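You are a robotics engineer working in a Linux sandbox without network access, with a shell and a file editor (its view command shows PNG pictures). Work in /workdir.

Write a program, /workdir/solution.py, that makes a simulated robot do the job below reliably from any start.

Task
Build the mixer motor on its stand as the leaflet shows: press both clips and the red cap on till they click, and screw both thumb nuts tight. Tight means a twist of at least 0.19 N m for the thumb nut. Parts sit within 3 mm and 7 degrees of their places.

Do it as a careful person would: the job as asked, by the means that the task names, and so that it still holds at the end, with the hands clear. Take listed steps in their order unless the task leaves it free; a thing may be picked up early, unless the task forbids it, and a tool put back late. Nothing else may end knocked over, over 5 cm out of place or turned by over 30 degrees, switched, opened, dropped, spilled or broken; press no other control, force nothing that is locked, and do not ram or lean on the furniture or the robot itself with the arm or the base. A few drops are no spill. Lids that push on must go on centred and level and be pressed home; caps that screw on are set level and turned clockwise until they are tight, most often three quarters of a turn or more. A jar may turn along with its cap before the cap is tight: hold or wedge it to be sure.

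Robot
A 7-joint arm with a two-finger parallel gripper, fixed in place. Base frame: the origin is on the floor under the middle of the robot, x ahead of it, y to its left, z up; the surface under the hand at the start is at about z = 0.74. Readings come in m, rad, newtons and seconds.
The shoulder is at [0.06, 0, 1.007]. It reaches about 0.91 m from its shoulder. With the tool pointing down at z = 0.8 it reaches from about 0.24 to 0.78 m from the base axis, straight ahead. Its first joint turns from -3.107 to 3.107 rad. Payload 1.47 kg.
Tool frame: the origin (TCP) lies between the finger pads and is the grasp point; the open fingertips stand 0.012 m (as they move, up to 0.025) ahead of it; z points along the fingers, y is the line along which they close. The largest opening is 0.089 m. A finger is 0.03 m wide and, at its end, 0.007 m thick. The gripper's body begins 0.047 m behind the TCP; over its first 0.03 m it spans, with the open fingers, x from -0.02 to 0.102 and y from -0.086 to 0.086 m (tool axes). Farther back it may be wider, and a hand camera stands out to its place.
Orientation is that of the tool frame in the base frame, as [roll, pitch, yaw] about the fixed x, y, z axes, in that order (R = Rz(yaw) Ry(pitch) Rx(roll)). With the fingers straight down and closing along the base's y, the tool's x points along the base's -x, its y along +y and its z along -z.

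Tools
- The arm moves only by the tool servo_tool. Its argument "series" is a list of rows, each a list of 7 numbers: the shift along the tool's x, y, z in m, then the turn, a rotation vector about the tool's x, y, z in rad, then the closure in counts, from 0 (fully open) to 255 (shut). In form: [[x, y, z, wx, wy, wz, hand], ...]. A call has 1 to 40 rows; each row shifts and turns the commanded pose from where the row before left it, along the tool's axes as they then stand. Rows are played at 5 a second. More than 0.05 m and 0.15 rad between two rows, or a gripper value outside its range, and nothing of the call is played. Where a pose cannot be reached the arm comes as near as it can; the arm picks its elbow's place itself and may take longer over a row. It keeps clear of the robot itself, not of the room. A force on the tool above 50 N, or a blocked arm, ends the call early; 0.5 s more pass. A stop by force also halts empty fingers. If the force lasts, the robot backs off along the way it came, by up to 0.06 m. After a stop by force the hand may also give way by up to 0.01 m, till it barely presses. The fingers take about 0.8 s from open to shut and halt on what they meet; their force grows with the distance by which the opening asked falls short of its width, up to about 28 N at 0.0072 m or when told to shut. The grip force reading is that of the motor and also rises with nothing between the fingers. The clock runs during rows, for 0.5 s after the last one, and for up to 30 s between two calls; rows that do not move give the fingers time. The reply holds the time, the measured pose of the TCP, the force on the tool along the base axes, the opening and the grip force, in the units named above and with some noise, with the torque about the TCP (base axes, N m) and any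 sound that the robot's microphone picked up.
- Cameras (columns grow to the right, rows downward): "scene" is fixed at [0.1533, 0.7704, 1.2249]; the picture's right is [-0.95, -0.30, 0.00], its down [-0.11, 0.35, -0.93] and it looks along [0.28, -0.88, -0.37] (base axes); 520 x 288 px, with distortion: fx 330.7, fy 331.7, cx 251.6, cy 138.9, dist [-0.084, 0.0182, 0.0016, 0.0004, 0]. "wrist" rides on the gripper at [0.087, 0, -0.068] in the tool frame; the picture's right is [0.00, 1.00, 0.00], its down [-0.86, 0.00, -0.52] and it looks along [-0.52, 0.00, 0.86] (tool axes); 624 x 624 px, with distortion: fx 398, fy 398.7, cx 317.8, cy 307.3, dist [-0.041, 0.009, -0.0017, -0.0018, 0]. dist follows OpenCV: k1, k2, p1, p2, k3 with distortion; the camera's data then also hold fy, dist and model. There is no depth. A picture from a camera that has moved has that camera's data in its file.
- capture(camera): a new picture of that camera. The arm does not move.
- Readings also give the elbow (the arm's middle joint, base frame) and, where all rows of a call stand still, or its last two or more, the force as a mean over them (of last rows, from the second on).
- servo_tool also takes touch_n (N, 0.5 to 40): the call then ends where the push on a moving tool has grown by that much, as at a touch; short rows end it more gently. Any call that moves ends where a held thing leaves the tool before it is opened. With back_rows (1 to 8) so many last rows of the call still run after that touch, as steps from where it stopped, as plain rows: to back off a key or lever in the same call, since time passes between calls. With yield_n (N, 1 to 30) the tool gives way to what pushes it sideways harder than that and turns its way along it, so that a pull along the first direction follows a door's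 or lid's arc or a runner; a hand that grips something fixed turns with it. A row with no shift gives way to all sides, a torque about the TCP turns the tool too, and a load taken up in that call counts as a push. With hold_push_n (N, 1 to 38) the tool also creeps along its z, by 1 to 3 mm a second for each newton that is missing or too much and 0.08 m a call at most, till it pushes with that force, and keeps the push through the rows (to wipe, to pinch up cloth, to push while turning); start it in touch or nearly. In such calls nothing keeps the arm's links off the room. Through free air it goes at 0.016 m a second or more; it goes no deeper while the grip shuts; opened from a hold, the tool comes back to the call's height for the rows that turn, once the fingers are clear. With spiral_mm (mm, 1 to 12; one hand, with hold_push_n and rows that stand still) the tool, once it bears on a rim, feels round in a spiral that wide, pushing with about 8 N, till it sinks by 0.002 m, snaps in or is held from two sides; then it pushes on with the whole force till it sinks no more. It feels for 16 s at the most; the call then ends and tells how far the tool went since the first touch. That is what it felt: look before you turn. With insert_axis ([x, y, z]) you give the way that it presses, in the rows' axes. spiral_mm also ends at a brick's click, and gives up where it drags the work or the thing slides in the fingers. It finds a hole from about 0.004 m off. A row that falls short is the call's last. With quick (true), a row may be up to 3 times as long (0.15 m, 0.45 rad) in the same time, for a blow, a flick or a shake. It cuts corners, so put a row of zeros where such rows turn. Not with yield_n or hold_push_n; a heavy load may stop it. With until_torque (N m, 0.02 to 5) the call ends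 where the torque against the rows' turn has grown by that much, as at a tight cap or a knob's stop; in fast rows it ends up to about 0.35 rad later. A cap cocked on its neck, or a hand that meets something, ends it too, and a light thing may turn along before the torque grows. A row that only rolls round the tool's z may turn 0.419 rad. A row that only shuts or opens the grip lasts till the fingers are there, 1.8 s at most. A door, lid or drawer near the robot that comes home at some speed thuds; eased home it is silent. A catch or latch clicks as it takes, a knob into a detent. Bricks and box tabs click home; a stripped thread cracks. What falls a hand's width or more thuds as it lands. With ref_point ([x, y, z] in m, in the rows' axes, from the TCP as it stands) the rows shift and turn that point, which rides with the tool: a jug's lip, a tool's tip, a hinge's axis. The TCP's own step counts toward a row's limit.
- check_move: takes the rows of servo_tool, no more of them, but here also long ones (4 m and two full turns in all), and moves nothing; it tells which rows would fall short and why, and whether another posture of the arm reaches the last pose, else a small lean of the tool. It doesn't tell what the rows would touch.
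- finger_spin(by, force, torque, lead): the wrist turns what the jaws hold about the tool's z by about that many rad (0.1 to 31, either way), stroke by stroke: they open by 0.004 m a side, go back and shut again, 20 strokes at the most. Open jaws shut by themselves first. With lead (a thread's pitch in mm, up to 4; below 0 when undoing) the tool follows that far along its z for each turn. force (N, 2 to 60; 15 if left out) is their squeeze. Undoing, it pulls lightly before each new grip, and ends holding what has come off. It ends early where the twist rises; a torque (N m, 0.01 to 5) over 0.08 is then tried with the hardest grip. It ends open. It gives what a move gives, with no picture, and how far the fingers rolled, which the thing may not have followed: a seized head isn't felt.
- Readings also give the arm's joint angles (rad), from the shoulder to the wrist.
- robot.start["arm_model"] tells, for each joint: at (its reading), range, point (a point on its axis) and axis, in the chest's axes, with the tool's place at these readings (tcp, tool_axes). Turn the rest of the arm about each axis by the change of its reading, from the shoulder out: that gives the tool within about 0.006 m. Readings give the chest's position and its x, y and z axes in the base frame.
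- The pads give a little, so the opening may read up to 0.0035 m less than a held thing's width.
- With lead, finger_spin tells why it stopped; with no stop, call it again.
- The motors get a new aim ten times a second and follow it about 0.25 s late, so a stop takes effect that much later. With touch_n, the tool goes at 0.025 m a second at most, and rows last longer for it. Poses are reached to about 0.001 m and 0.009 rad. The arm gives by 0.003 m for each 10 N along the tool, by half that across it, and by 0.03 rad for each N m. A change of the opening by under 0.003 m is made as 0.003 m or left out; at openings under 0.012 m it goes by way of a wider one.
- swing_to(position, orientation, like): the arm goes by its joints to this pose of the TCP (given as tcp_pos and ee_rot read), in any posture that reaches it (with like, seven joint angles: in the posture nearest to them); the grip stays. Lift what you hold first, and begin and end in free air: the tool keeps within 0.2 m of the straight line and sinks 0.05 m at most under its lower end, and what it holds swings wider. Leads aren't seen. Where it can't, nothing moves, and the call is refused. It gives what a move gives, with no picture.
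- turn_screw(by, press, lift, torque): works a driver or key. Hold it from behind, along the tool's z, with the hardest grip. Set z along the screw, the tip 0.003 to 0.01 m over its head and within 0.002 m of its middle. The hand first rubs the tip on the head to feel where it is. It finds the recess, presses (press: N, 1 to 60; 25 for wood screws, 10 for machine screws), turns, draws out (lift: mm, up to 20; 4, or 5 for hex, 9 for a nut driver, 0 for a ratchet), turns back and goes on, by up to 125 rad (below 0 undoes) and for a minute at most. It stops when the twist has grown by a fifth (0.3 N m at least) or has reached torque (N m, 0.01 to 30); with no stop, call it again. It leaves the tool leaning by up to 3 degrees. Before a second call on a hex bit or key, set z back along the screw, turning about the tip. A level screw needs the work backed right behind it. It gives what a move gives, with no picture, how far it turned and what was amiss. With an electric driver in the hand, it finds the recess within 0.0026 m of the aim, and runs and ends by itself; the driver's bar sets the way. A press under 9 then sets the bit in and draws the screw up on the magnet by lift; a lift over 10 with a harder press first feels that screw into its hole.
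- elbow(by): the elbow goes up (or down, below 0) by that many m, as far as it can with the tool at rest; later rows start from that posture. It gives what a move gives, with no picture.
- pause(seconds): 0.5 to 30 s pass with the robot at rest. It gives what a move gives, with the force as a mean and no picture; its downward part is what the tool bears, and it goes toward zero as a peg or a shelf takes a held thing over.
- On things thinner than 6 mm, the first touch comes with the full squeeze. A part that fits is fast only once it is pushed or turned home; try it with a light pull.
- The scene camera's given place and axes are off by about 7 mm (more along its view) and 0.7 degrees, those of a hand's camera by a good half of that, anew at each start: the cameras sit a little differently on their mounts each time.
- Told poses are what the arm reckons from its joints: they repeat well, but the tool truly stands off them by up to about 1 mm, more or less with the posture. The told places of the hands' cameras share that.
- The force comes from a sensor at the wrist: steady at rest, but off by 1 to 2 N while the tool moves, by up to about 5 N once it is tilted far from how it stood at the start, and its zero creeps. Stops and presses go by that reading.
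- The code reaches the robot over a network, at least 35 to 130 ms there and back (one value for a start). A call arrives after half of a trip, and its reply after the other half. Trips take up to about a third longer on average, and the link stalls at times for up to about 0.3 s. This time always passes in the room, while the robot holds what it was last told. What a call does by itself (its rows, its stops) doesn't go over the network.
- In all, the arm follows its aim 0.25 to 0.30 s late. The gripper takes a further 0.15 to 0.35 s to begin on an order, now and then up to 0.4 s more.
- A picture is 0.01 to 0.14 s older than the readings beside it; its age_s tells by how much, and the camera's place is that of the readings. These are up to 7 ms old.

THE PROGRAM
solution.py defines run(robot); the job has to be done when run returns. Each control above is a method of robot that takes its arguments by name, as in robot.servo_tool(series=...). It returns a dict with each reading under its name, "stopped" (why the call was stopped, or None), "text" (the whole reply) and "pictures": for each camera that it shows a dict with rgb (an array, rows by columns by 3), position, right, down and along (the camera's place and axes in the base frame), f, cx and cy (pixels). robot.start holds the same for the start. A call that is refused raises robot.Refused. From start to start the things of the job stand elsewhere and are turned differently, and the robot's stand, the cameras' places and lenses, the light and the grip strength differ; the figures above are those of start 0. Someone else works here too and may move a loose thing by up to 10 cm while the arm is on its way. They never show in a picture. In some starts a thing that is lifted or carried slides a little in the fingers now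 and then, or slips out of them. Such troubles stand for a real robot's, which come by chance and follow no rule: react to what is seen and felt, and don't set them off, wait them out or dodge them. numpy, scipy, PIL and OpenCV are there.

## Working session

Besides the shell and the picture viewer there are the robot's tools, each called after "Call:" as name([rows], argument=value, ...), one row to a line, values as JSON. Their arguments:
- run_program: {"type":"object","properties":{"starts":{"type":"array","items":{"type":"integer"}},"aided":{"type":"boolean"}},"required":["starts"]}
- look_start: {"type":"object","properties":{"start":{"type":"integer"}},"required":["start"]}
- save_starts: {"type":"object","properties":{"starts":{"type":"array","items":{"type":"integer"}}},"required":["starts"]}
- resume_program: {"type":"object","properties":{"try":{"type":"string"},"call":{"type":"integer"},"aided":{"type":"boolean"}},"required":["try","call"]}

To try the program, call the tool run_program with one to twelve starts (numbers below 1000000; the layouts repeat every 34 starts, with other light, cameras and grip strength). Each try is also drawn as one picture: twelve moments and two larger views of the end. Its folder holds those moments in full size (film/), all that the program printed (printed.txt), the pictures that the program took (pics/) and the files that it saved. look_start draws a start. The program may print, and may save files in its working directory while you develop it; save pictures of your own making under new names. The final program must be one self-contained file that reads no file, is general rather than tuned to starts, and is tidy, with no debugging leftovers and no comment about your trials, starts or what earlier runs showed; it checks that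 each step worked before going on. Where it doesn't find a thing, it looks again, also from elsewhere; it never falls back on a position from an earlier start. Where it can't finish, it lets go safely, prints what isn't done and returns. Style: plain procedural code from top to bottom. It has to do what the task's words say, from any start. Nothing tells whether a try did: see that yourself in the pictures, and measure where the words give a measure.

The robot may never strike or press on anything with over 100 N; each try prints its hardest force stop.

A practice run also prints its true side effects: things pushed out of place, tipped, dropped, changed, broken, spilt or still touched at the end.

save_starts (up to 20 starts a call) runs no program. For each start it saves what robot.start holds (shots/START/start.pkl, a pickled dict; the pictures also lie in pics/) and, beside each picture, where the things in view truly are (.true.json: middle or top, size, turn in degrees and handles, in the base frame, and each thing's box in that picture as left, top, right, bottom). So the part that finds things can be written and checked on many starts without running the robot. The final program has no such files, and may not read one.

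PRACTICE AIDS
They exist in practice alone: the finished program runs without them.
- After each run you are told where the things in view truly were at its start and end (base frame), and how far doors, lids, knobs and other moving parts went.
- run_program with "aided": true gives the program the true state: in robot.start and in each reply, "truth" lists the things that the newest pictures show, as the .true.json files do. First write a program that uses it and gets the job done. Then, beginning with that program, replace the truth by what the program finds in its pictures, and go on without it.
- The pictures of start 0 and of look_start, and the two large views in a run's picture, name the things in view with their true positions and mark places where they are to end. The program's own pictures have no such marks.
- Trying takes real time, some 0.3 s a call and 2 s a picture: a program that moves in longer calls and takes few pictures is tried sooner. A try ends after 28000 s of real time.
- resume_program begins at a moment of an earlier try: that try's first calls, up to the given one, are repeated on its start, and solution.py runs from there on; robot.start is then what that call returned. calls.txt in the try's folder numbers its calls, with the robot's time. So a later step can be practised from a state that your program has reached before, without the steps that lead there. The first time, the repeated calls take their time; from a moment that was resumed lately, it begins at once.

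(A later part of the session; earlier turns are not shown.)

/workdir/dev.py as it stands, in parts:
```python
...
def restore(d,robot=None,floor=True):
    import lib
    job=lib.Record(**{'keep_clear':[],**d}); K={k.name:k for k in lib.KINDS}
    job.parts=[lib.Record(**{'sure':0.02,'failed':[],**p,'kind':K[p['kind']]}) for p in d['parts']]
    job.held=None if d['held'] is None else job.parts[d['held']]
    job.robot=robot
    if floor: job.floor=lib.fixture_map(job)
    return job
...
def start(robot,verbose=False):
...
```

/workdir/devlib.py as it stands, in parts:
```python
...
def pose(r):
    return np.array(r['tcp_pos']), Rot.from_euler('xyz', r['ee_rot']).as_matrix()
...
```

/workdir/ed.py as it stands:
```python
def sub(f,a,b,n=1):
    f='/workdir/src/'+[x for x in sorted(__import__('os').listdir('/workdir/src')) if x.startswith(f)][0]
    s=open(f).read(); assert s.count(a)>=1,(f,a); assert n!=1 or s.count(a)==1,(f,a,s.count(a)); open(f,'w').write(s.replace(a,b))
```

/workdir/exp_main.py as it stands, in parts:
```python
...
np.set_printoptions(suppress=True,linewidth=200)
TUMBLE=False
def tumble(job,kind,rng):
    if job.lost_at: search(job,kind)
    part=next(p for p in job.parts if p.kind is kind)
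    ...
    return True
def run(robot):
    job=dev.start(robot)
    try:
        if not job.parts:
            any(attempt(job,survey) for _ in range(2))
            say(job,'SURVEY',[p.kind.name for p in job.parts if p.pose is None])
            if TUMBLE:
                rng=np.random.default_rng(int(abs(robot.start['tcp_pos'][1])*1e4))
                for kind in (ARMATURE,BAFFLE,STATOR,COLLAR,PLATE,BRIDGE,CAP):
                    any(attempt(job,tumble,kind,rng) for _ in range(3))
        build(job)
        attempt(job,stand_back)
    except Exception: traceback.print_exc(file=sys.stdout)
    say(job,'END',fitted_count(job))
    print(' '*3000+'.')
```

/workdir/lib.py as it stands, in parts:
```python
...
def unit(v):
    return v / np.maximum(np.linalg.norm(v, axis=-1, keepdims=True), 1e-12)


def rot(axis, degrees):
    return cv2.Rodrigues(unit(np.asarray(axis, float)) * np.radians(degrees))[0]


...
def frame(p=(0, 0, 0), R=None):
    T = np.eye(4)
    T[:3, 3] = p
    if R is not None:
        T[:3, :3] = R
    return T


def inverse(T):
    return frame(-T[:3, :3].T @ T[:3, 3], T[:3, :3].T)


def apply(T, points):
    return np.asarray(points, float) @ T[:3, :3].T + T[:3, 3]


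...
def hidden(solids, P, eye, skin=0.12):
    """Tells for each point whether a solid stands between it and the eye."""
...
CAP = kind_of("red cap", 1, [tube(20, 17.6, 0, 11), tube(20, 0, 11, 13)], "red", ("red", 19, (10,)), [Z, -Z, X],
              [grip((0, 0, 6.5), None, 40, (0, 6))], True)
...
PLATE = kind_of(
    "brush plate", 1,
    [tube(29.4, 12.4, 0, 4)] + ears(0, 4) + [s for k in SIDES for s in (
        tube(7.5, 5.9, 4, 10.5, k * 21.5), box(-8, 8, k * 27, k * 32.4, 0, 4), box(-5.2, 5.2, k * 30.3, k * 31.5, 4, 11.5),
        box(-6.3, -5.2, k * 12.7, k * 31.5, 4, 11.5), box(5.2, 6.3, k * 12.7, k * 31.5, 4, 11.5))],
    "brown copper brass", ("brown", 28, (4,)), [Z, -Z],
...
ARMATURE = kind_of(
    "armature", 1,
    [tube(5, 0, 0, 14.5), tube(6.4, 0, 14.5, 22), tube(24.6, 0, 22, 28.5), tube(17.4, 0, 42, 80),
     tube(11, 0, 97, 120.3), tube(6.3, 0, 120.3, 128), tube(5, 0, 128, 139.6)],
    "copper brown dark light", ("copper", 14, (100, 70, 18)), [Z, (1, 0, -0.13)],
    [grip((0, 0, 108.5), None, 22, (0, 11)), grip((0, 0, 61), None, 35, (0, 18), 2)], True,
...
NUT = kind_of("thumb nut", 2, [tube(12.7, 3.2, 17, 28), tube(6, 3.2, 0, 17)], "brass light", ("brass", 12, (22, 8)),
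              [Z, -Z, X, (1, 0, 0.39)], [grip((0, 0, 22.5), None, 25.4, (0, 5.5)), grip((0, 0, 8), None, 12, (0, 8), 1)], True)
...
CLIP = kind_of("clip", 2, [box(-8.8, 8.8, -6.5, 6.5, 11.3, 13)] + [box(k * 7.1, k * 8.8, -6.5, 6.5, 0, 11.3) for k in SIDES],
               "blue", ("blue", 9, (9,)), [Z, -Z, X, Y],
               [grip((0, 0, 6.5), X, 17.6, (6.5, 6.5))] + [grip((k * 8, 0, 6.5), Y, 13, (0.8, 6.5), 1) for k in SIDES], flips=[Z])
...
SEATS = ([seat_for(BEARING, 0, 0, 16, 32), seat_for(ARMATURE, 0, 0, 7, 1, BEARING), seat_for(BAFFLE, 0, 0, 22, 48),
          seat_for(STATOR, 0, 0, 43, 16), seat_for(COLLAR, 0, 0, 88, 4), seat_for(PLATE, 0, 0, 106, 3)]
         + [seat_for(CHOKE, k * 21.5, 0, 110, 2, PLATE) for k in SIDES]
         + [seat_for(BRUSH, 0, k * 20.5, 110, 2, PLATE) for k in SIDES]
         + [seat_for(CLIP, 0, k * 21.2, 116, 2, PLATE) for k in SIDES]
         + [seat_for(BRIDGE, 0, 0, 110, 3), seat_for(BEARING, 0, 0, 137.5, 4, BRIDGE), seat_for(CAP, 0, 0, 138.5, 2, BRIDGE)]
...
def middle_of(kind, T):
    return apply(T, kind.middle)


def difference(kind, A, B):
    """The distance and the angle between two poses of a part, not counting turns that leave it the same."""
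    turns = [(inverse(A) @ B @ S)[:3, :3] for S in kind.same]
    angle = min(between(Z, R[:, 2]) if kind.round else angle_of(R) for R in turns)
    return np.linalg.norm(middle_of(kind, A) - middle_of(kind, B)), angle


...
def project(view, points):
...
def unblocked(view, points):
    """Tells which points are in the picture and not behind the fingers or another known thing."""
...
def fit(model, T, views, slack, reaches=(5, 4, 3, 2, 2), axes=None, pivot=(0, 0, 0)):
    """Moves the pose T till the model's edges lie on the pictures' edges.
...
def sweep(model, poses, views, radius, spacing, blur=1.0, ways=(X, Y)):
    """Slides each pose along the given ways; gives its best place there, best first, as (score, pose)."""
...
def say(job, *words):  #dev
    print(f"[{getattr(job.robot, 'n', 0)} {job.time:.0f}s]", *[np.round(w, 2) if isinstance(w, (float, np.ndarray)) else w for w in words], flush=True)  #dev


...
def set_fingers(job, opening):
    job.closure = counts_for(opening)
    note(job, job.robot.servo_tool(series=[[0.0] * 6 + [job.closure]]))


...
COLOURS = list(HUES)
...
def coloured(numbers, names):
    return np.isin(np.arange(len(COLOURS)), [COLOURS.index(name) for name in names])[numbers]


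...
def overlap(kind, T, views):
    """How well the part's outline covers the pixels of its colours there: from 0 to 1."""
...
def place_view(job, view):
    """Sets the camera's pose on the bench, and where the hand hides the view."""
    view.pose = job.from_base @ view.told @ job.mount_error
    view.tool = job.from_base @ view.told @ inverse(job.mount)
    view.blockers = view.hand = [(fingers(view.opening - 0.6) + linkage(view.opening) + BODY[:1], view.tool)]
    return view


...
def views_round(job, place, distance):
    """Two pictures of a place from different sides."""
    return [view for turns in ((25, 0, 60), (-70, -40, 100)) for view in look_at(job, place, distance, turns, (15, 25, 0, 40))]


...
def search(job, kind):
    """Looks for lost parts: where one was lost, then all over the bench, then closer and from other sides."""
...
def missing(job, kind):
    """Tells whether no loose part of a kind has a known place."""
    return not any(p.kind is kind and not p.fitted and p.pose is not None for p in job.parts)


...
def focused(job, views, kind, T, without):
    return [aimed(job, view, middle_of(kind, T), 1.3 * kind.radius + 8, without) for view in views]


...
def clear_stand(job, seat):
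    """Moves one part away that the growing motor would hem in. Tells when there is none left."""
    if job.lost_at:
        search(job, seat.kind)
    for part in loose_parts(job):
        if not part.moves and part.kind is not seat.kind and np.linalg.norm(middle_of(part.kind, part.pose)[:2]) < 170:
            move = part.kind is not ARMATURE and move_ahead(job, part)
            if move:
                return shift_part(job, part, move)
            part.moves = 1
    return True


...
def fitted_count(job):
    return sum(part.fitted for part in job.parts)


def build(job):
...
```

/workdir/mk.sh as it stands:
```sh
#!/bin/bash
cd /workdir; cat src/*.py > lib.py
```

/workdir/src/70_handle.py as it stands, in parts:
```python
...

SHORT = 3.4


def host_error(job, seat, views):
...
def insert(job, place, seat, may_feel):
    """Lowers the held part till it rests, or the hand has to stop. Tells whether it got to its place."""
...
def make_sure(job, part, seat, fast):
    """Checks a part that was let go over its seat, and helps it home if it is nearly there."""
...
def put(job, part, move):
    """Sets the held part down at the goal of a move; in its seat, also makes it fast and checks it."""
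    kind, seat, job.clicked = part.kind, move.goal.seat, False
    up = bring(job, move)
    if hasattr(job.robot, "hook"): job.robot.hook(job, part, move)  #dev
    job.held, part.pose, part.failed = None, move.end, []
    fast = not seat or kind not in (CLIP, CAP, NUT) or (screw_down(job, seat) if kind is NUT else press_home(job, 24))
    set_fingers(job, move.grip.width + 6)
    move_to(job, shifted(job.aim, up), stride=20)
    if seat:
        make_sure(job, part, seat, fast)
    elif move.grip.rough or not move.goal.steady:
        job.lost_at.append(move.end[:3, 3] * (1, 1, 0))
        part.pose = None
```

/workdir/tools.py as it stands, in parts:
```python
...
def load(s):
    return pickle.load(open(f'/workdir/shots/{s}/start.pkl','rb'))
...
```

```bash
cd /workdir && cat > mont.py <<'EOF'
import sys,cv2,numpy as np
r=sys.argv[1]; size=int(sys.argv[2]); ims=[]
for n in sys.argv[3:]:
    im=cv2.resize(cv2.imread(f'runs/{r}/pics/{int(n):03d}_wrist.png'),(size,size),interpolation=cv2.INTER_AREA); cv2.putText(im,n,(4,16),0,0.55,(0,255,255),2); ims.append(im)
k=1280//size
while len(ims)%k and len(ims)>k: ims.append(ims[0]*0)
cv2.imwrite('tmp/see.png',np.vstack([np.hstack(ims[i:i+k]) for i in range(0,len(ims),k)]))
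EOF
python mont.py 036_start1043 320 113 115 134 189 193 197 202 206 947 951 954 959; sed -n '876,900p' runs/036_start1043/calls.txt | tr '\n' ';'
```

```text
876 1619.6 s servo_tool;877 1619.7 s capture;878 1620.6 s servo_tool;879 1622.2 s servo_tool;880 1623.5 s servo_tool;881 1624.7 s servo_tool;882 1633.9 s servo_tool;883 1635.1 s servo_tool;884 1636.7 s pause;885 1637.5 s servo_tool;886 1639.4 s servo_tool;887 1640.8 s swing_to;888 1640.8 s capture;889 1641.7 s servo_tool;890 1644.8 s swing_to;891 1645.6 s servo_tool;892 1645.6 s capture;893 1648.5 s servo_tool;894 1650.1 s swing_to;895 1650.1 s capture;896 1651.8 s pause;897 1652.5 s servo_tool;898 1654.1 s servo_tool;899 1657.2 s swing_to;900 1657.2 s capture;
```

View /workdir/tmp/see.png

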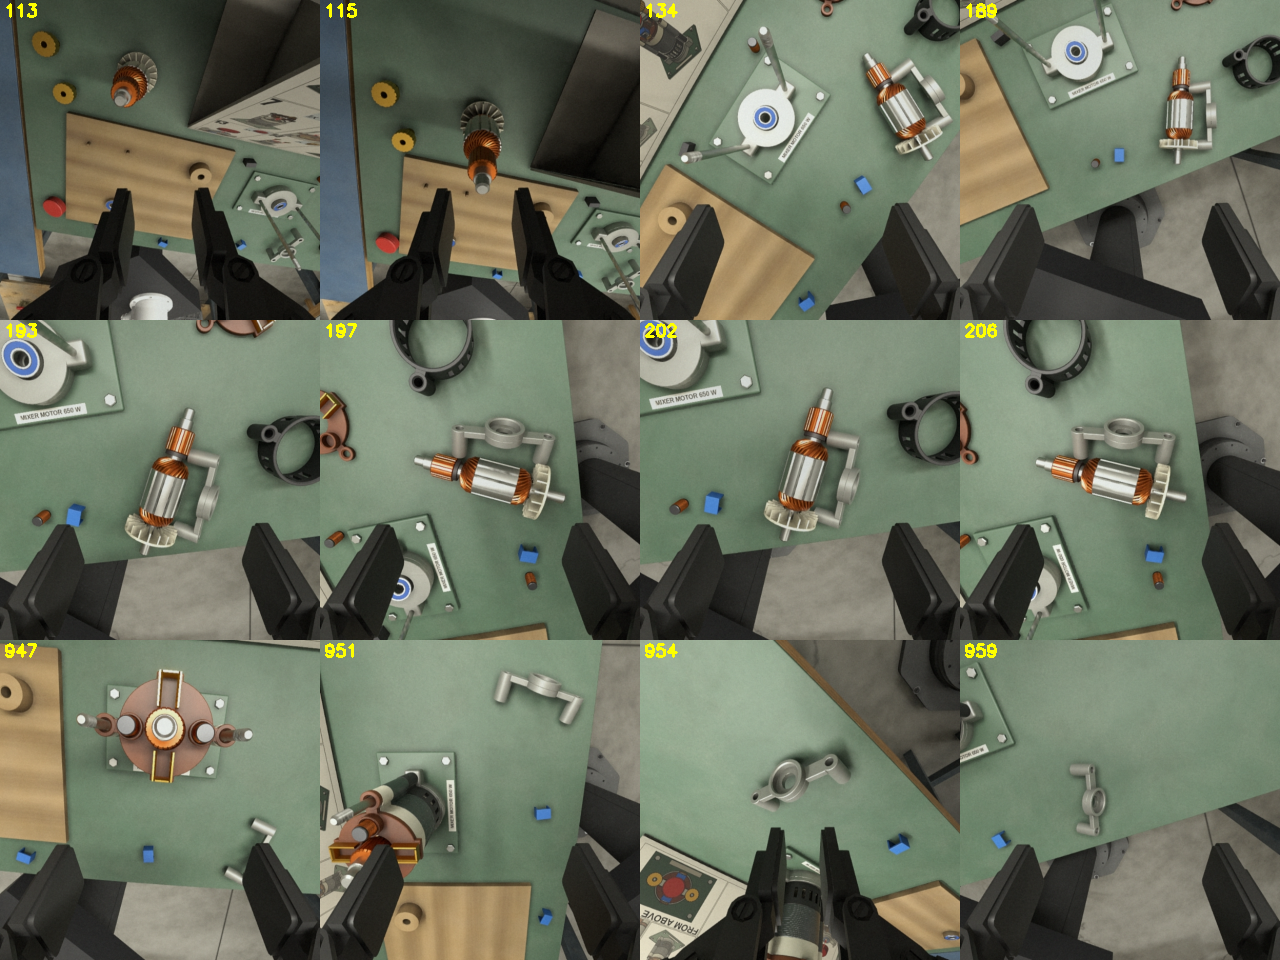

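```bash
cd /workdir && sed -n 72,168p src/20_models.py; sed -n 1,58p src/45_find.py
```

```text
    """A kind of part, described as it stands in the motor.

    colours: all that the part shows; stray: such that it takes on in shade or glare;
    spot: a telling colour, its radius and its heights over the ground; anchor: where on the axis that colour is;
    rests: the part's directions that may point up as it lies; poised: such from which it tips upright when let go;
    flips: half turns that leave it the same.
    """
    model = shape(solids, 1.0 if count > 1 else 1.8, soft)
    top = max(size[5] for _, size in model.solids)
    middle = frame((0, 0, top / 2))
    skin = skin_points(model.solids, 2)
    radius = np.linalg.norm(skin - middle[:3, 3], axis=1).max()
    return Record(name=name, count=count, model=model, top=top, skin=skin, radius=radius, middle=middle[:3, 3],
                  anchor=Z * (anchor or top / 2), colours=colours.split(), stray=stray, spot=spot,
                  grips=grips, round=round_, turns={},
                  rests=[unit(np.array(up, float)) for up in rests], poised=[unit(np.array(up, float)) for up in poised],
                  same=[np.eye(4)] + [middle @ frame(R=rot(axis, 180)) @ inverse(middle) for axis in flips])


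RING_RESTS = [Z, (0.59, 0.81, 0), (0.31, 0.95, 0), Y]
CAP = kind_of("red cap", 1, [tube(20, 17.6, 0, 11), tube(20, 0, 11, 13)], "red", ("red", 19, (10,)), [Z, -Z, X],
              [grip((0, 0, 6.5), None, 40, (0, 6))], True)
CAP_TURNED_OVER = frame(CAP.middle, rot(X, 180)) @ frame(-CAP.middle)
PLATE = kind_of(
    "brush plate", 1,
    [tube(29.4, 12.4, 0, 4)] + ears(0, 4) + [s for k in SIDES for s in (
        tube(7.5, 5.9, 4, 10.5, k * 21.5), box(-8, 8, k * 27, k * 32.4, 0, 4), box(-5.2, 5.2, k * 30.3, k * 31.5, 4, 11.5),
        box(-6.3, -5.2, k * 12.7, k * 31.5, 4, 11.5), box(5.2, 6.3, k * 12.7, k * 31.5, 4, 11.5))],
    "brown copper brass", ("brown", 28, (4,)), [Z, -Z],
    [grip((0, 0, 7.8), Y, 64.8, (6, 3.7))] + [grip((0, k * 22, 7.8), X, 12.6, (9, 3.7), 2) for k in SIDES]
    + [grip((k * 21.5, 0, 7.2), rot(Z, a) @ Y, 15, (0, 3.2), 2) for k in SIDES for a in (0, -30, 30)],
    flips=[Z], poised=[(1, 0, 0.27)])
BAFFLE = kind_of("air baffle", 1, [tube(29.5, 26.7, 0, 30)] + ears(0, 30), "dark", ("dark", 32, (20,)), RING_RESTS,
                 ring_grips(30, 15, 26), flips=[Z, X, Y])
STATOR = kind_of("stator", 1, [tube(29.4, 19, 9, 45)] + ears(9, 45), "copper dark light", ("dark light copper", 30, (40,)),
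                 RING_RESTS, ring_grips(54, 18, 19)[:9], flips=[Z, X, Y],
                 soft=[tube(4, 0, 0, 54, *(rot(Z, a) @ Y * 22 * k)[:2]) for k in SIDES for a in (-45, -22, 0, 22, 45)])
ARMATURE = kind_of(
    "armature", 1,
    [tube(5, 0, 0, 14.5), tube(6.4, 0, 14.5, 22), tube(24.6, 0, 22, 28.5), tube(17.4, 0, 42, 80),
     tube(11, 0, 97, 120.3), tube(6.3, 0, 120.3, 128), tube(5, 0, 128, 139.6)],
    "copper brown dark light", ("copper", 14, (100, 70, 18)), [Z, (1, 0, -0.13)],
    [grip((0, 0, 108.5), None, 22, (0, 11)), grip((0, 0, 61), None, 35, (0, 18), 2)], True,
    soft=[tube(14, 0, 28.5, 42), tube(15.5, 0, 80, 89), tube(10, 0, 89, 97)], anchor=100)
COLLAR = kind_of("collar", 1, [tube(29.6, 26, 0, 18)] + ears(0, 18), "light", ("light", 32, (14,)), RING_RESTS,
                 ring_grips(18, 9, 26), flips=[Z, X, Y], stray=["dark"])
BRIDGE = kind_of(
    "bridge", 1,
    [tube(17, 14, 22, 33), tube(14, 7, 22, 27.5)]
    + [s for k in SIDES for s in (tube(7, 3.3, 0, 27, k * STUD), box(k * 15, k * 33.5, -5.9, 5.9, 22, 27))],
    "light", ("light", 18, (28, 8)), [Z, -Z, (0, 1, 0.45)],
    [grip((0, 0, 27.5), rot(Z, a) @ Y, 34, (0, 5.5), abs(a) / 20) for a in (0, -22, 22, -33, 33, -45, 45, -53, 53, -62, 62)]
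    + [grip((k * STUD, 0, 13.5), rot(Z, a) @ Y, 14, (0, 13), 5) for k in SIDES for a in (0, -30, 30, -60, 60)]
    + [grip((0, 0, 30.5), X, 34, (0, 2.5), 5)] + [grip((k * STUD, 0, 9), X, 14, (0, 9), 5) for k in SIDES],
    flips=[Z], poised=[(0, 1, 0.15)], anchor=25, stray=["dark"])
NUT = kind_of("thumb nut", 2, [tube(12.7, 3.2, 17, 28), tube(6, 3.2, 0, 17)], "brass light", ("brass", 12, (22, 8)),
              [Z, -Z, X, (1, 0, 0.39)], [grip((0, 0, 22.5), None, 25.4, (0, 5.5)), grip((0, 0, 8), None, 12, (0, 8), 1)], True)
BEARING = kind_of("bearing", 2, [tube(13, 11.1, 0, 8), tube(11.1, 7.1, 0.3, 7.7), tube(7.1, 5.1, 0, 8)],
                  "blue light dark", ("blue", 11, (8,)), [Z, X], [grip((0, 0, 4), None, 26, (0, 4))], True, [X])
CLIP = kind_of("clip", 2, [box(-8.8, 8.8, -6.5, 6.5, 11.3, 13)] + [box(k * 7.1, k * 8.8, -6.5, 6.5, 0, 11.3) for k in SIDES],
               "blue", ("blue", 9, (9,)), [Z, -Z, X, Y],
               [grip((0, 0, 6.5), X, 17.6, (6.5, 6.5))] + [grip((k * 8, 0, 6.5), Y, 13, (0.8, 6.5), 1) for k in SIDES], flips=[Z])
CHOKE = kind_of("choke", 2, [tube(5.3, 0, 2, 16), tube(4.9, 0, 0, 18)],
                "copper brown dark light", ("copper brown dark light", 6.5, (10,)), [Z, X],
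                [grip((0, 0, 9), None, 10.6, (0, 9)), grip((0, 0, 9), Z, 18, (3, 3), 3, Y)], True, [X])
BRUSH = kind_of("brush", 2, [box(-3.95, 3.95, -8.4, 8.4, 0, 16)], "dark", ("dark", 8, (10,)), [Z, Y, X],
                [grip((0, 0, 8), X, 8, (8.4, 8)), grip((0, 0, 8), Y, 16.8, (4, 8), 1), grip((0, 0, 8), Z, 16, (4, 8), 3, Y)],
                flips=[Z, X, Y], stray=["light"])
BRUSH_ON_END = frame(BRUSH.middle, rot(X, 90)) @ frame(-BRUSH.middle)
KINDS = [CAP, PLATE, ARMATURE, BAFFLE, STATOR, COLLAR, BRIDGE, NUT, BEARING, CLIP, BRUSH, CHOKE]


def seat_for(kind, x, y, z, fall, host=None):
    """Where a part belongs, how far above that it may be let go, and the kind of part that takes it (None: the stand)."""
    return Record(kind=kind, pose=frame((x, y, z)), fall=fall, host=host)


SEATS = ([seat_for(BEARING, 0, 0, 16, 32), seat_for(ARMATURE, 0, 0, 7, 1, BEARING), seat_for(BAFFLE, 0, 0, 22, 48),
          seat_for(STATOR, 0, 0, 43, 16), seat_for(COLLAR, 0, 0, 88, 4), seat_for(PLATE, 0, 0, 106, 3)]
         + [seat_for(CHOKE, k * 21.5, 0, 110, 2, PLATE) for k in SIDES]
         + [seat_for(BRUSH, 0, k * 20.5, 110, 2, PLATE) for k in SIDES]
         + [seat_for(CLIP, 0, k * 21.2, 116, 2, PLATE) for k in SIDES]
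         + [seat_for(BRIDGE, 0, 0, 110, 3), seat_for(BEARING, 0, 0, 137.5, 4, BRIDGE), seat_for(CAP, 0, 0, 138.5, 2, BRIDGE)]
         + [seat_for(NUT, k * STUD, 0, 137.5, 1) for k in SIDES])


def middle_of(kind, T):
    return apply(T, kind.middle)


def difference(kind, A, B):
    """The distance and the angle between two poses of a part, not counting turns that leave it the same."""
    turns = [(inverse(A) @ B @ S)[:3, :3] for S in kind.same]
    angle = min(between(Z, R[:, 2]) if kind.round else angle_of(R) for R in turns)
    return np.linalg.norm(middle_of(kind, A) - middle_of(kind, B)), angle


# ---------------------------------------------------------------- finding the parts in pictures

# Hues as the logarithms of red and of blue over green, counted from the hue of the mat.
HUES = {"ground": [(-0.02, -0.02), (0.01, 0.01), (0.1, -0.08), (0.2, -0.12), (0.29, -0.15), (0.33, -0.24)],
        "light": [(0.12, 0.09), (0.13, 0.02), (0.1, 0.18), (0.2, 0.08)],
        "brown": [(0.32, 0.02), (0.42, -0.04), (0.52, -0.13)],
        "copper": [(0.55, -0.3), (0.7, -0.55), (0.8, -0.8)],
        "brass": [(0.14, -0.3), (0.15, -0.55), (0.35, -0.6), (0.5, -1.0)],
        "red": [(0.75, 0.02), (1.0, -0.05)],
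        "blue": [(-0.02, 0.33), (-0.2, 0.3), (-0.25, 0.55)],
        "dark": []}
COLOURS = list(HUES)
ROOM_COLOURS = ("dark", "light", "blue")
SURE, LIKELY = 0.54, 0.42


def mat_colour(views):
    x, y = np.meshgrid(np.arange(-100, 420, 10), np.arange(-190, 80, 10))
    P = np.c_[x.ravel(), y.ravel(), 0 * x.ravel()]
    return np.median(np.vstack([sample(v.rgb, project(v, P)[unblocked(v, P)]) for v in views]), 0)


def colour_map(job, view):
    """The number of each pixel's colour."""
    if view.colours is None:
        level = np.log((cv2.GaussianBlur(view.rgb.astype(np.float32), (0, 0), 0.9) + 10) / (job.mat + 10).astype(np.float32))
        red, blue = level[..., 0] - level[..., 1], level[..., 2] - level[..., 1]
        line = np.arange(-128, 128) / 100
        table = np.argmin([np.min([np.hypot(line[:, None] - u, line - v) for u, v in hues], 0)
                           for hues in HUES.values() if hues], 0).astype(np.uint8)
        view.colours = table[tuple((hue * 100 + 128.5).clip(0, 255).astype(np.uint8) for hue in (red, blue))]
        grey = view.colours == COLOURS.index("light")
        shade = cv2.morphologyEx(np.ascontiguousarray(level[..., 1]), cv2.MORPH_CLOSE, np.ones((91, 91)))
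        black = (view.colours == COLOURS.index("ground")) & (level[..., 1] < np.minimum(shade - 0.4, -0.9)) & (red < 0.2)
        view.colours[black | grey & (level[..., 1] < -0.15)] = COLOURS.index("dark")
    return view.colours


def coloured(numbers, names):
    return np.isin(np.arange(len(COLOURS)), [COLOURS.index(name) for name in names])[numbers]


def hull_of(solid):
    """Points whose hull encloses a solid."""
    kind, (a, b, c, d, z0, z1) = solid
    if kind == "box":
        along = [np.linspace(low, high, int((high - low) / 40) + 2) for low, high in ((a, b), (c, d), (z0, z1))]
        return np.array(list(itertools.product(*along)))
    return np.array([(a + c * np.cos(t), b + c * np.sin(t), z) for t in np.arange(16) * np.pi / 8 for z in (z0, z1)])


def known_things(job, view, without):
    """All that is known to stand in the view, apart from the flat ground, as solids with their poses."""
    stand = [LABEL] + ([] if any(q is STAND for q in without) else STAND.solids[1:])
    return (view.hand + [(stand, np.eye(4)), (BOARD.solids[1:], job.board), (LEAFLET, job.leaflet)]
            + [(p.kind.model.solids, view.tool @ job.in_hand if p is job.held else p.pose)
               for p in job.parts if p.pose is not None and not any(p is q for q in without)])
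```

```bash
cd /workdir && cat > t72.py <<'EOF'
import glob,re,pickle,numpy as np,lib
from lib import *
rows=[]
for r in sorted(glob.glob('runs/03[1345]_start*')):
    P=open(r+'/printed.txt').read().split('\n'); L={int(re.match(r'\[(\d+)',l)[1]):l for l in open(r+'/log.txt') if l.startswith('[')}
    n,c=pickle.load(open(r+'/cp_0.pkl','rb')); last=0
    for i,l in enumerate(P):
        m=re.match(r'\[(\d+) ',l); last=int(m[1]) if m else last
        if 'has slipped' in l:
            k=next(j for j in range(last,last+60) if ' pause ' in L.get(j,''))
            p=apply(c['from_base'],np.array(eval(re.search(r' p=(\[.*?\])',L[k])[1]))*1000)
            name=l.split('the ')[1].split(' has')[0]
            F=next((x for x in P[i:i+25] if 'PLAN '+name in x),None); G=next((x for x in P[i:i+40] if ' refit ' in x),None) if F else None
            rows.append((round(np.hypot(*p[:2])),round(p[2]),name,r[9+5:],re.findall(r'\[[^\]]*\]',G)[2] if G else None))
print(len(rows))
for x in sorted(rows):
    if x[0]<110: print(x)
EOF
python t72.py
```

```text
30
(66, 224, 'clip', '276', '[-185.51 -105.05   14.56]')
(78, 210, 'clip', '210', '[-406.06   15.04    6.48]')
(79, 219, 'bearing', '1023', '[-34.9  -94.38   4.04]')
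(80, 217, 'choke', '211', '[-59.68 -14.93  11.24]')
(81, 192, 'thumb nut', '225', None)
(83, 147, 'clip', '210', '[-71.23 -55.05   6.48]')
(105, 91, 'thumb nut', '225', '[-104.01    5.42   20.25]')
```

```bash
cd /workdir && cp -r src tmp/src_036 && cat > e1.py <<'EOF'
from ed import sub
sub('70','''def seen_in_seat(job, part, seat):''','''def pose_over(kind, home, views, heights):
    """The pose, straight or askew, at or over a part's place in the motor that fits the views best, and how well."""
    tilts = [np.eye(3)] + [rot(rot(Z, a) @ X, 16) for a in range(0, 360, 45)]
    starts = [home @ frame(kind.middle + up * Z, R) @ frame(-kind.middle) for R in tilts for up in heights]
    return max((fit(kind.model, S, views, (1.5, 1.5, 2, 6, 6, 4), (4, 3, 2, 2, 2), pivot=kind.middle)
                for _, S in sweep(kind.model, starts, views, 4, 0.7)[:5]), key=lambda pair: pair[1])


def seen_in_seat(job, part, seat):''')
sub('70','''    tilts = [np.eye(3)] + [rot(rot(Z, a) @ X, 16) for a in range(0, 360, 45)]
    starts = [error @ home @ frame(kind.middle + up * Z, R) @ frame(-kind.middle) for R in tilts for up in (0, 3, 6, 10)]
    T, best = max((fit(kind.model, S, shown, (1.5, 1.5, 2, 6, 6, 4), (4, 3, 2, 2, 2), pivot=kind.middle)
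                   for _, S in sweep(kind.model, starts, shown, 4, 0.7)[:5]), key=lambda pair: pair[1])
''','''    T, best = pose_over(kind, error @ home, shown, (0, 3, 6, 10))
''')
EOF
python e1.py && rm e1.py && ./mk.sh && cat > t73.py <<'EOF'
"""filled vs empty seats in the inspect views"""
import pickle,dev,lib,glob,re,os
from lib import *
from multiprocessing import Pool
def share(kind,T,views):
    got=[]
    for v in views:
        eye=apply(inverse(T),v.pose[:3,3]); P=kind.skin[::2]; P=P[~hidden(kind.model.solids,P+unit(eye-P)*0.7,eye)]; P=apply(T,P); P=P[unblocked(v,P)]
        at=np.rint(project(v,P)).astype(int); got.append(coloured(v.colours[at[:,1],at[:,0]],kind.colours[:1]))
    return np.concatenate(got).mean() if sum(map(len,got)) else 0
def one(r):
    out=[]; have=sorted(int(os.path.basename(f)[:-4]) for f in glob.glob(r+'/v/*.pkl'))
    for k in range(1,17):
        if not os.path.exists(f'{r}/cp_{k}.pkl'): continue
        n,c=pickle.load(open(f'{r}/cp_{k}.pkl','rb')); job=dev.restore(c); N=[x for x in have if x<=n][-2:]
        V=[place_view(job,dev.fat(pickle.load(open(f'{r}/v/{x}.pkl','rb')))) for x in N]
        for j in (k-1,k):
            seat=SEATS[j]; kind=seat.kind; W=[p for p in job.parts if p.fitted and p.kind is kind and np.linalg.norm((p.pose-seat.pose)[:3,3])<3]
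            shown=focused(job,V,kind,seat.pose,W); T,m=pose_over(kind,seat.pose,shown,(0,3,6,10))
            out.append((j,j<k,m,share(kind,T,shown),overlap(kind,T,shown)))
    return out
if __name__=='__main__':
    R=np.array(sum(Pool(2).map(one,sorted(glob.glob('runs/035_start*'))+sorted(glob.glob('runs/034_start*'))[:6]),[]),float); pickle.dump(R,open('tmp/seats.pkl','wb'))
    for j in range(17):
        F,E=(R[(R[:,0]==j)&(R[:,1]==f)][:,2:] for f in (1,0))
        print(j,SEATS[j].kind.name.ljust(11),'filled min',F.min(0).round(2) if len(F) else None,'med',np.median(F,0).round(2) if len(F) else None,'empty max',E.max(0).round(2) if len(E) else None)
EOF
time OMP_NUM_THREADS=1 python t73.py
```

```text
0 bearing     filled min [0.57 0.39 0.05] med [0.76 0.48 0.15] empty max None
1 armature    filled min [0.38 0.27 0.69] med [0.48 0.29 0.77] empty max [0.2  0.01 0.06]
2 air baffle  filled min [0.68 0.76 0.23] med [0.73 0.85 0.34] empty max [0.36 0.13 0.07]
3 stator      filled min [0.6  0.15 0.6 ] med [0.66 0.16 0.7 ] empty max [0.41 0.04 0.1 ]
4 collar      filled min [0.72 0.54 0.49] med [0.78 0.67 0.58] empty max [0.39 0.58 0.17]
5 brush plate filled min [0.58 0.58 0.84] med [0.67 0.63 0.87] empty max [0.41 0.12 0.44]
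6 choke       filled min [0.53 0.06 0.72] med [0.59 0.34 0.81] empty max [0.67 0.39 0.87]
7 choke       filled min [0.51 0.14 0.34] med [0.59 0.35 0.94] empty max [0.62 0.14 0.89]
8 brush       filled min [0.66 0.15 0.  ] med [0.75 0.44 0.17] empty max [0.71 0.07 0.03]
9 brush       filled min [0.67 0.14 0.  ] med [0.75 0.44 0.  ] empty max [0.77 0.37 0.04]
10 clip        filled min [0.58 0.68 0.  ] med [0.67 0.75 0.48] empty max [0.47 0.   0.  ]
11 clip        filled min [0.61 0.68 0.  ] med [0.68 0.84 0.  ] empty max [0.48 0.   0.  ]
12 bridge      filled min [0.61 0.41 0.24] med [0.68 0.6  0.36] empty max [0.27 0.1  0.05]
13 bearing     filled min [0.71 0.42 0.  ] med [0.76 0.5  0.  ] empty max [0.55 0.   0.  ]
14 red cap     filled min [0.67 0.76 0.73] med [0.77 0.88 0.96] empty max [0.36 0.01 0.02]
15 thumb nut   filled min [0.58 0.49 0.72] med [0.72 0.73 0.84] empty max [0.31 0.13 0.26]
16 thumb nut   filled min None med None empty max [0.31 0.   0.  ]
real	2m9.152s
user	4m13.791s
sys	0m0.672s
```

```bash
cd /workdir && cat > t74.py <<'EOF'
"""filled vs empty seats in the inspect views: home fit and top colours"""
import pickle,dev,lib,glob,re,os
from lib import *
from multiprocessing import Pool
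def shares(kind,T,views):
    got=[]
    for v in views:
        eye=apply(inverse(T),v.pose[:3,3]); P=kind.skin[kind.skin[:,2]>kind.top-0.5]; P=apply(T,P); P=P[unblocked(v,P)]
        at=np.rint(project(v,P)).astype(int); got.append(v.colours[at[:,1],at[:,0]])
    got=np.concatenate(got); return [np.mean(got==i) for i in range(len(COLOURS))]
def one(r):
    out=[]; have=sorted(int(os.path.basename(f)[:-4]) for f in glob.glob(r+'/v/*.pkl'))
    for k in range(6,11):
        if not os.path.exists(f'{r}/cp_{k}.pkl'): continue
        n,c=pickle.load(open(f'{r}/cp_{k}.pkl','rb')); job=dev.restore(c); N=[x for x in have if x<=n][-2:]
        V=[place_view(job,dev.fat(pickle.load(open(f'{r}/v/{x}.pkl','rb')))) for x in N]
        for j in (k-1,k):
            if not 6<=j<=9: continue
            seat=SEATS[j]; kind=seat.kind; W=[p for p in job.parts if p.fitted and p.kind is kind and np.linalg.norm((p.pose-seat.pose)[:3,3])<3]
            shown=focused(job,V,kind,seat.pose,W); T,m=fit(kind.model,seat.pose,shown,(0.7,0.7,1,1,1,1),(4,3,2,2))
            out.append((j//2,j<k,m,*shares(kind,T,shown)))
    return out
if __name__=='__main__':
    R=np.array(sum(Pool(2).map(one,sorted(glob.glob('runs/03[1345]_start*'))),[]),float); print(['match']+COLOURS)
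    for j in (3,4):
        for f in (1,0):
            F=R[(R[:,0]==j)&(R[:,1]==f)][:,2:]; print(SEATS[2*j].kind.name,'filled' if f else 'empty',len(F)); print(np.nanpercentile(F,(0,5,50,95,100),axis=0).round(2))
EOF
time OMP_NUM_THREADS=1 python t74.py 2>&1 | grep -v Warn
```

```text
['match', 'ground', 'light', 'brown', 'copper', 'brass', 'red', 'blue', 'dark']
choke filled 92
[[0.33 0.   0.   0.05 0.   0.   0.   0.   0.15]
 [0.38 0.   0.35 0.08 0.   0.   0.   0.   0.17]
 [0.51 0.   0.41 0.14 0.   0.   0.   0.   0.4 ]
 [0.6  0.01 0.66 0.21 0.1  0.   0.01 0.   0.54]
 [0.63 0.03 0.69 0.24 0.18 0.   0.05 0.   0.71]]
choke empty 92
[[0.22 0.   0.   0.52 0.   0.   0.   0.   0.  ]
 [0.3  0.   0.   0.61 0.   0.   0.   0.   0.  ]
 [0.39 0.   0.02 0.75 0.06 0.   0.   0.   0.03]
 [0.49 0.09 0.23 0.94 0.19 0.   0.01 0.   0.18]
 [0.54 0.35 0.41 0.98 0.22 0.   0.23 0.01 0.26]]
brush filled 92
[[0.41 0.01 0.   0.   0.   0.   0.   0.   0.21]
 [0.58 0.03 0.   0.   0.   0.   0.   0.   0.45]
 [0.7  0.11 0.   0.1  0.   0.   0.   0.   0.75]
 [0.81 0.25 0.37 0.17 0.01 0.04 0.01 0.   0.82]
 [0.85 0.33 0.57 0.2  0.02 0.1  0.04 0.   0.84]]
brush empty 92
[[0.18 0.   0.   0.04 0.02 0.   0.   0.   0.  ]
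 [0.37 0.04 0.   0.19 0.06 0.   0.   0.   0.  ]
 [0.46 0.14 0.   0.41 0.19 0.17 0.   0.   0.02]
 [0.57 0.26 0.28 0.65 0.29 0.32 0.01 0.   0.21]
 [0.64 0.54 0.48 0.68 0.34 0.37 0.06 0.   0.45]]
real	0m16.819s
user	0m32.031s
sys	0m0.397s
```

```bash
cd /workdir && cat > e1.py <<'EOF'
from ed import sub
sub('70','''def put(job, part, move):''','''def own_colour_share(seat, T, views):
    """How much of what the views would show of a part at T has its colours, apart from those of what takes it."""
    kind, shown = seat.kind, [[False]]
    own = [name for name in (*kind.colours, *kind.stray) if seat.host is not PLATE or name not in PLATE.colours]
    for view in views:
        eye = apply(inverse(T), view.pose[:3, 3])
        P = apply(T, kind.skin[~hidden(kind.model.solids, kind.skin + 0.7 * unit(eye - kind.skin), eye)])
        at = np.rint(project(view, P[unblocked(view, P)])).astype(int)
        shown.append(coloured(view.colours[at[:, 1], at[:, 0]], own))
    return np.concatenate(shown).mean()


def put(job, part, move):''')
EOF
python e1.py && rm e1.py && ./mk.sh && python - <<'EOF'
s=open('/workdir/t73.py').read()
s=s.replace("out.append((j,j<k,m,share(kind,T,shown),overlap(kind,T,shown)))","sh=own_colour_share(seat,T,shown); out.append((j,j<k,m,sh,np.sqrt(m*sh),difference(kind,T,seat.pose)[0]))")
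s+='''    for j in (6,7,8,9):
        for f in (1,0): print(j,f,np.sort(R[(R[:,0]==j)&(R[:,1]==f)][:,4]).round(2))
'''
open('/workdir/t73.py','w').write(s)
EOF
time OMP_NUM_THREADS=1 python t73.py
```

```text
0 bearing     filled min [0.57 0.97 0.75 1.16] med [0.76 0.99 0.87 2.18] empty max None
1 armature    filled min [0.38 0.88 0.59 0.51] med [0.48 0.92 0.67 1.17] empty max [ 0.2   0.74  0.35 10.47]
2 air baffle  filled min [0.68 0.76 0.74 0.95] med [0.73 0.85 0.79 1.92] empty max [0.36 0.13 0.21 5.76]
3 stator      filled min [0.6  0.6  0.64 0.1 ] med [0.66 0.7  0.67 0.7 ] empty max [ 0.41  0.76  0.56 10.28]
4 collar      filled min [0.72 0.84 0.8  0.24] med [0.78 0.88 0.82 0.73] empty max [0.39 0.76 0.53 6.27]
5 brush plate filled min [0.58 0.74 0.68 1.27] med [0.67 0.81 0.74 1.71] empty max [0.41 0.35 0.36 4.08]
6 choke       filled min [0.53 0.3  0.41 1.28] med [0.59 0.35 0.46 2.88] empty max [0.67 0.09 0.2  4.04]
7 choke       filled min [0.51 0.26 0.37 1.03] med [0.59 0.3  0.43 2.61] empty max [0.62 0.21 0.34 6.69]
8 brush       filled min [0.66 0.35 0.53 0.86] med [0.75 0.54 0.63 1.92] empty max [ 0.71  0.06  0.2  11.77]
9 brush       filled min [0.67 0.45 0.56 0.52] med [0.75 0.51 0.63 2.01] empty max [ 0.77  0.64  0.68 10.01]
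10 clip        filled min [0.58 0.77 0.67 0.27] med [0.67 0.82 0.74 0.97] empty max [0.47 0.01 0.07 5.57]
11 clip        filled min [0.61 0.74 0.71 0.85] med [0.68 0.88 0.76 1.52] empty max [0.48 0.   0.   9.24]
12 bridge      filled min [0.61 0.8  0.72 0.47] med [0.68 0.87 0.77 1.33] empty max [0.27 0.22 0.24 7.19]
13 bearing     filled min [0.71 1.   0.84 0.7 ] med [0.76 1.   0.87 1.45] empty max [0.55 1.   0.74 3.2 ]
14 red cap     filled min [0.67 0.75 0.75 0.37] med [0.77 0.88 0.82 0.73] empty max [ 0.36  0.02  0.07 10.94]
15 thumb nut   filled min [0.58 0.64 0.63 0.2 ] med [0.72 0.73 0.72 0.89] empty max [ 0.31  0.52  0.35 11.  ]
16 thumb nut   filled min None med None empty max [ 0.31  0.68  0.4  10.72]
6 1 [0.41 0.43 0.43 0.44 0.44 0.44 0.44 0.44 0.45 0.46 0.46 0.46 0.46 0.47
 0.5  0.51 0.52 0.56]
6 0 [0.   0.   0.   0.   0.   0.06 0.06 0.06 0.07 0.08 0.09 0.09 0.1  0.1
 0.12 0.15 0.18 0.2 ]
7 1 [0.37 0.4  0.41 0.41 0.42 0.42 0.42 0.42 0.42 0.43 0.43 0.44 0.44 0.44
 0.45 0.47 0.48 0.56]
7 0 [0.2  0.26 0.26 0.27 0.27 0.28 0.28 0.28 0.29 0.3  0.3  0.31 0.31 0.31
 0.32 0.33 0.33 0.34]
8 1 [0.53 0.54 0.55 0.55 0.57 0.6  0.61 0.61 0.63 0.63 0.65 0.65 0.66 0.67
 0.7  0.7  0.71 0.72]
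8 0 [0.   0.   0.04 0.04 0.04 0.05 0.05 0.05 0.05 0.05 0.07 0.07 0.08 0.08
 0.08 0.09 0.09 0.2 ]
9 1 [0.56 0.58 0.58 0.6  0.61 0.61 0.61 0.63 0.63 0.64 0.64 0.64 0.64 0.64
 0.67 0.68 0.68 0.69]
9 0 [0.12 0.12 0.13 0.14 0.18 0.19 0.21 0.22 0.23 0.24 0.25 0.29 0.29 0.3
 0.36 0.37 0.59 0.68]
real	1m59.396s
user	3m54.367s
sys	0m0.633s
```

```bash
cd /workdir && cat > e1.py <<'EOF'
import re
from ed import sub
s=open('src/70_handle.py').read()
old=s[s.index('def own_colour_share'):s.index('def put(job')]
sub('70',old,'''def colour_share(seat, T, views):
    """How much of what the views would show of a part at T has its telling colour. In the plate, only its top counts."""
    kind, sunk, shown = seat.kind, seat.host is PLATE, [[False]]
    names = [name for name in kind.spot[0].split() if not (sunk and name in PLATE.colours)]
    skin = kind.skin[kind.skin[:, 2] > sunk * (kind.top - 0.5)]
    for view in views:
        eye = apply(inverse(T), view.pose[:3, 3])
        P = apply(T, skin[~hidden(kind.model.solids, skin + 0.7 * unit(eye - skin), eye)])
        at = np.rint(project(view, P[unblocked(view, P)])).astype(int)
        shown.append(coloured(view.colours[at[:, 1], at[:, 0]], names))
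    return np.concatenate(shown).mean()


def fell_in(job, seat):
    """Looks whether a part that is nowhere on the bench has fallen onto its own seat, and if so goes on with it there."""
    kind = seat.kind
    part = next((p for p in job.parts if p.kind is kind and p.pose is None), None)
    shown = part and focused(job, views_round(job, middle_of(kind, seat.pose), 170), kind, seat.pose, [part])
    if not shown:
        return False
    T, match = pose_over(kind, seat.pose, shown, (0, 3, 6, 10))
    say(job, "fell in?", kind.name, len(shown), float(match), float(colour_share(seat, T, shown)), difference(kind, T, seat.pose)[0])  #dev
    if match > (0.3 if kind is ARMATURE else 0.48) and colour_share(seat, T, shown) > (0.45 if seat.host is PLATE else 0.2):
        part.pose = T
        make_sure(job, part, seat, kind not in MADE_FAST)
    return part.pose is not None


''')
sub('70','kind not in (CLIP, CAP, NUT) or','kind not in MADE_FAST or')
sub('70','SHORT = 3.4\n','SHORT = 3.4\nMADE_FAST = (CLIP, CAP, NUT)\n')
sub('80','''        search(job, seat.kind)
    if missing(job, seat.kind):
        job.patience''','''        search(job, seat.kind)
        if fell_in(job, seat):
            return
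    if missing(job, seat.kind):
        job.patience''')
s=open('exp_main.py').read()
s=s.replace("def run(robot):",'''def seat_test(job):
    """pretends that each part is lost before and after it is fitted"""
    import lib
    real=lib.work_on; tried=set()
    def wrapped(job,seat):
        n=fitted_count(job)
        if n not in tried and not job.lost_at and not missing(job,seat.kind):
            tried.add(n); ghost=Record(kind=seat.kind,pose=None,fitted=False,doubts=0,moves=0,sure=0.,failed=[]); job.parts.insert(0,ghost); ms=lib.make_sure; lib.make_sure=lambda *a:say(job,'FALSE POSITIVE')
            try: set_fingers(job,90); say(job,'EMPTY',n); fell_in(job,seat)
            finally: job.parts.pop(0); lib.make_sure=ms
        before=[p for p in job.parts if p.fitted]; real(job,seat)
        new=[p for p in job.parts if p.fitted and not any(p is q for q in before)]
        if new:
            p=new[0]; T=p.pose; p.pose,p.fitted=None,False; ms=lib.make_sure
            if seat.kind in MADE_FAST: lib.make_sure=lambda j,a,b,c:ms(j,a,b,True)
            try: set_fingers(job,90); say(job,'FILLED',n); fell_in(job,seat)
            finally:
                if not p.fitted: say(job,'FALSE NEGATIVE')
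                p.pose,p.fitted=T,True; lib.make_sure=ms
    lib.work_on=wrapped
def run(robot):''')
s=s.replace("        build(job)\n","        if SEATTEST and not any(np.linalg.norm(np.array(robot.start['tcp_pos'])-p)<1e-3 for p in PLAIN): seat_test(job)\n        build(job)\n")
s=s.replace("TUMBLE=False","TUMBLE=False\nSEATTEST=True\nPLAIN=[]")
open('exp_main.py','w').write(s)
EOF
python e1.py && rm e1.py && ./mk.sh && head -12 exp_main.py; python - <<'EOF'
import json
for s in (1041,1043): print(json.load(open(f'/workdir/runs/036_start{s}/pics/000_wrist.json')))
EOF
```

```text
import sys; sys.path.insert(0,'/workdir')
import lib
from lib import *
import dev, traceback
np.set_printoptions(suppress=True,linewidth=200)
TUMBLE=False
SEATTEST=True
PLAIN=[]
def tumble(job,kind,rng):
    if job.lost_at: search(job,kind)
    part=next(p for p in job.parts if p.kind is kind)
    if part.pose is None: return True
{'position': [0.3328, 0.1099, 1.1316], 'right': [0.0008, 1.0, 0.0008], 'down': [0.8555, -0.0011, 0.5177], 'along': [0.5177, 0.0003, -0.8555], 'f': 398.0, 'cx': 317.8, 'cy': 307.3, 'fy': 398.7, 'dist': [-0.041, 0.009, -0.0017, -0.0018, 0], 'model': 'radial', 'age_s': 0.041}
{'position': [0.3049, -0.0206, 1.1697], 'right': [0.006, 1.0, 0.0029], 'down': [0.8563, -0.0067, 0.5165], 'along': [0.5166, -0.0007, -0.8563], 'f': 398.0, 'cx': 317.8, 'cy': 307.3, 'fy': 398.7, 'dist': [-0.041, 0.009, -0.0017, -0.0018, 0], 'model': 'radial', 'age_s': 0.11}
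```

```bash
cd /workdir && sed -i "s/^PLAIN=\[\]/PLAIN=[(0.3328,0.1099,1.1316),(0.3049,-0.0206,1.1697)]/; s/np.array(robot.start\['tcp_pos'\])-p/np.array(robot.start['pictures']['wrist']['position'])-p/" exp_main.py && ./mk.sh && cp exp_main.py solution.py
```

```text
(no output)
```

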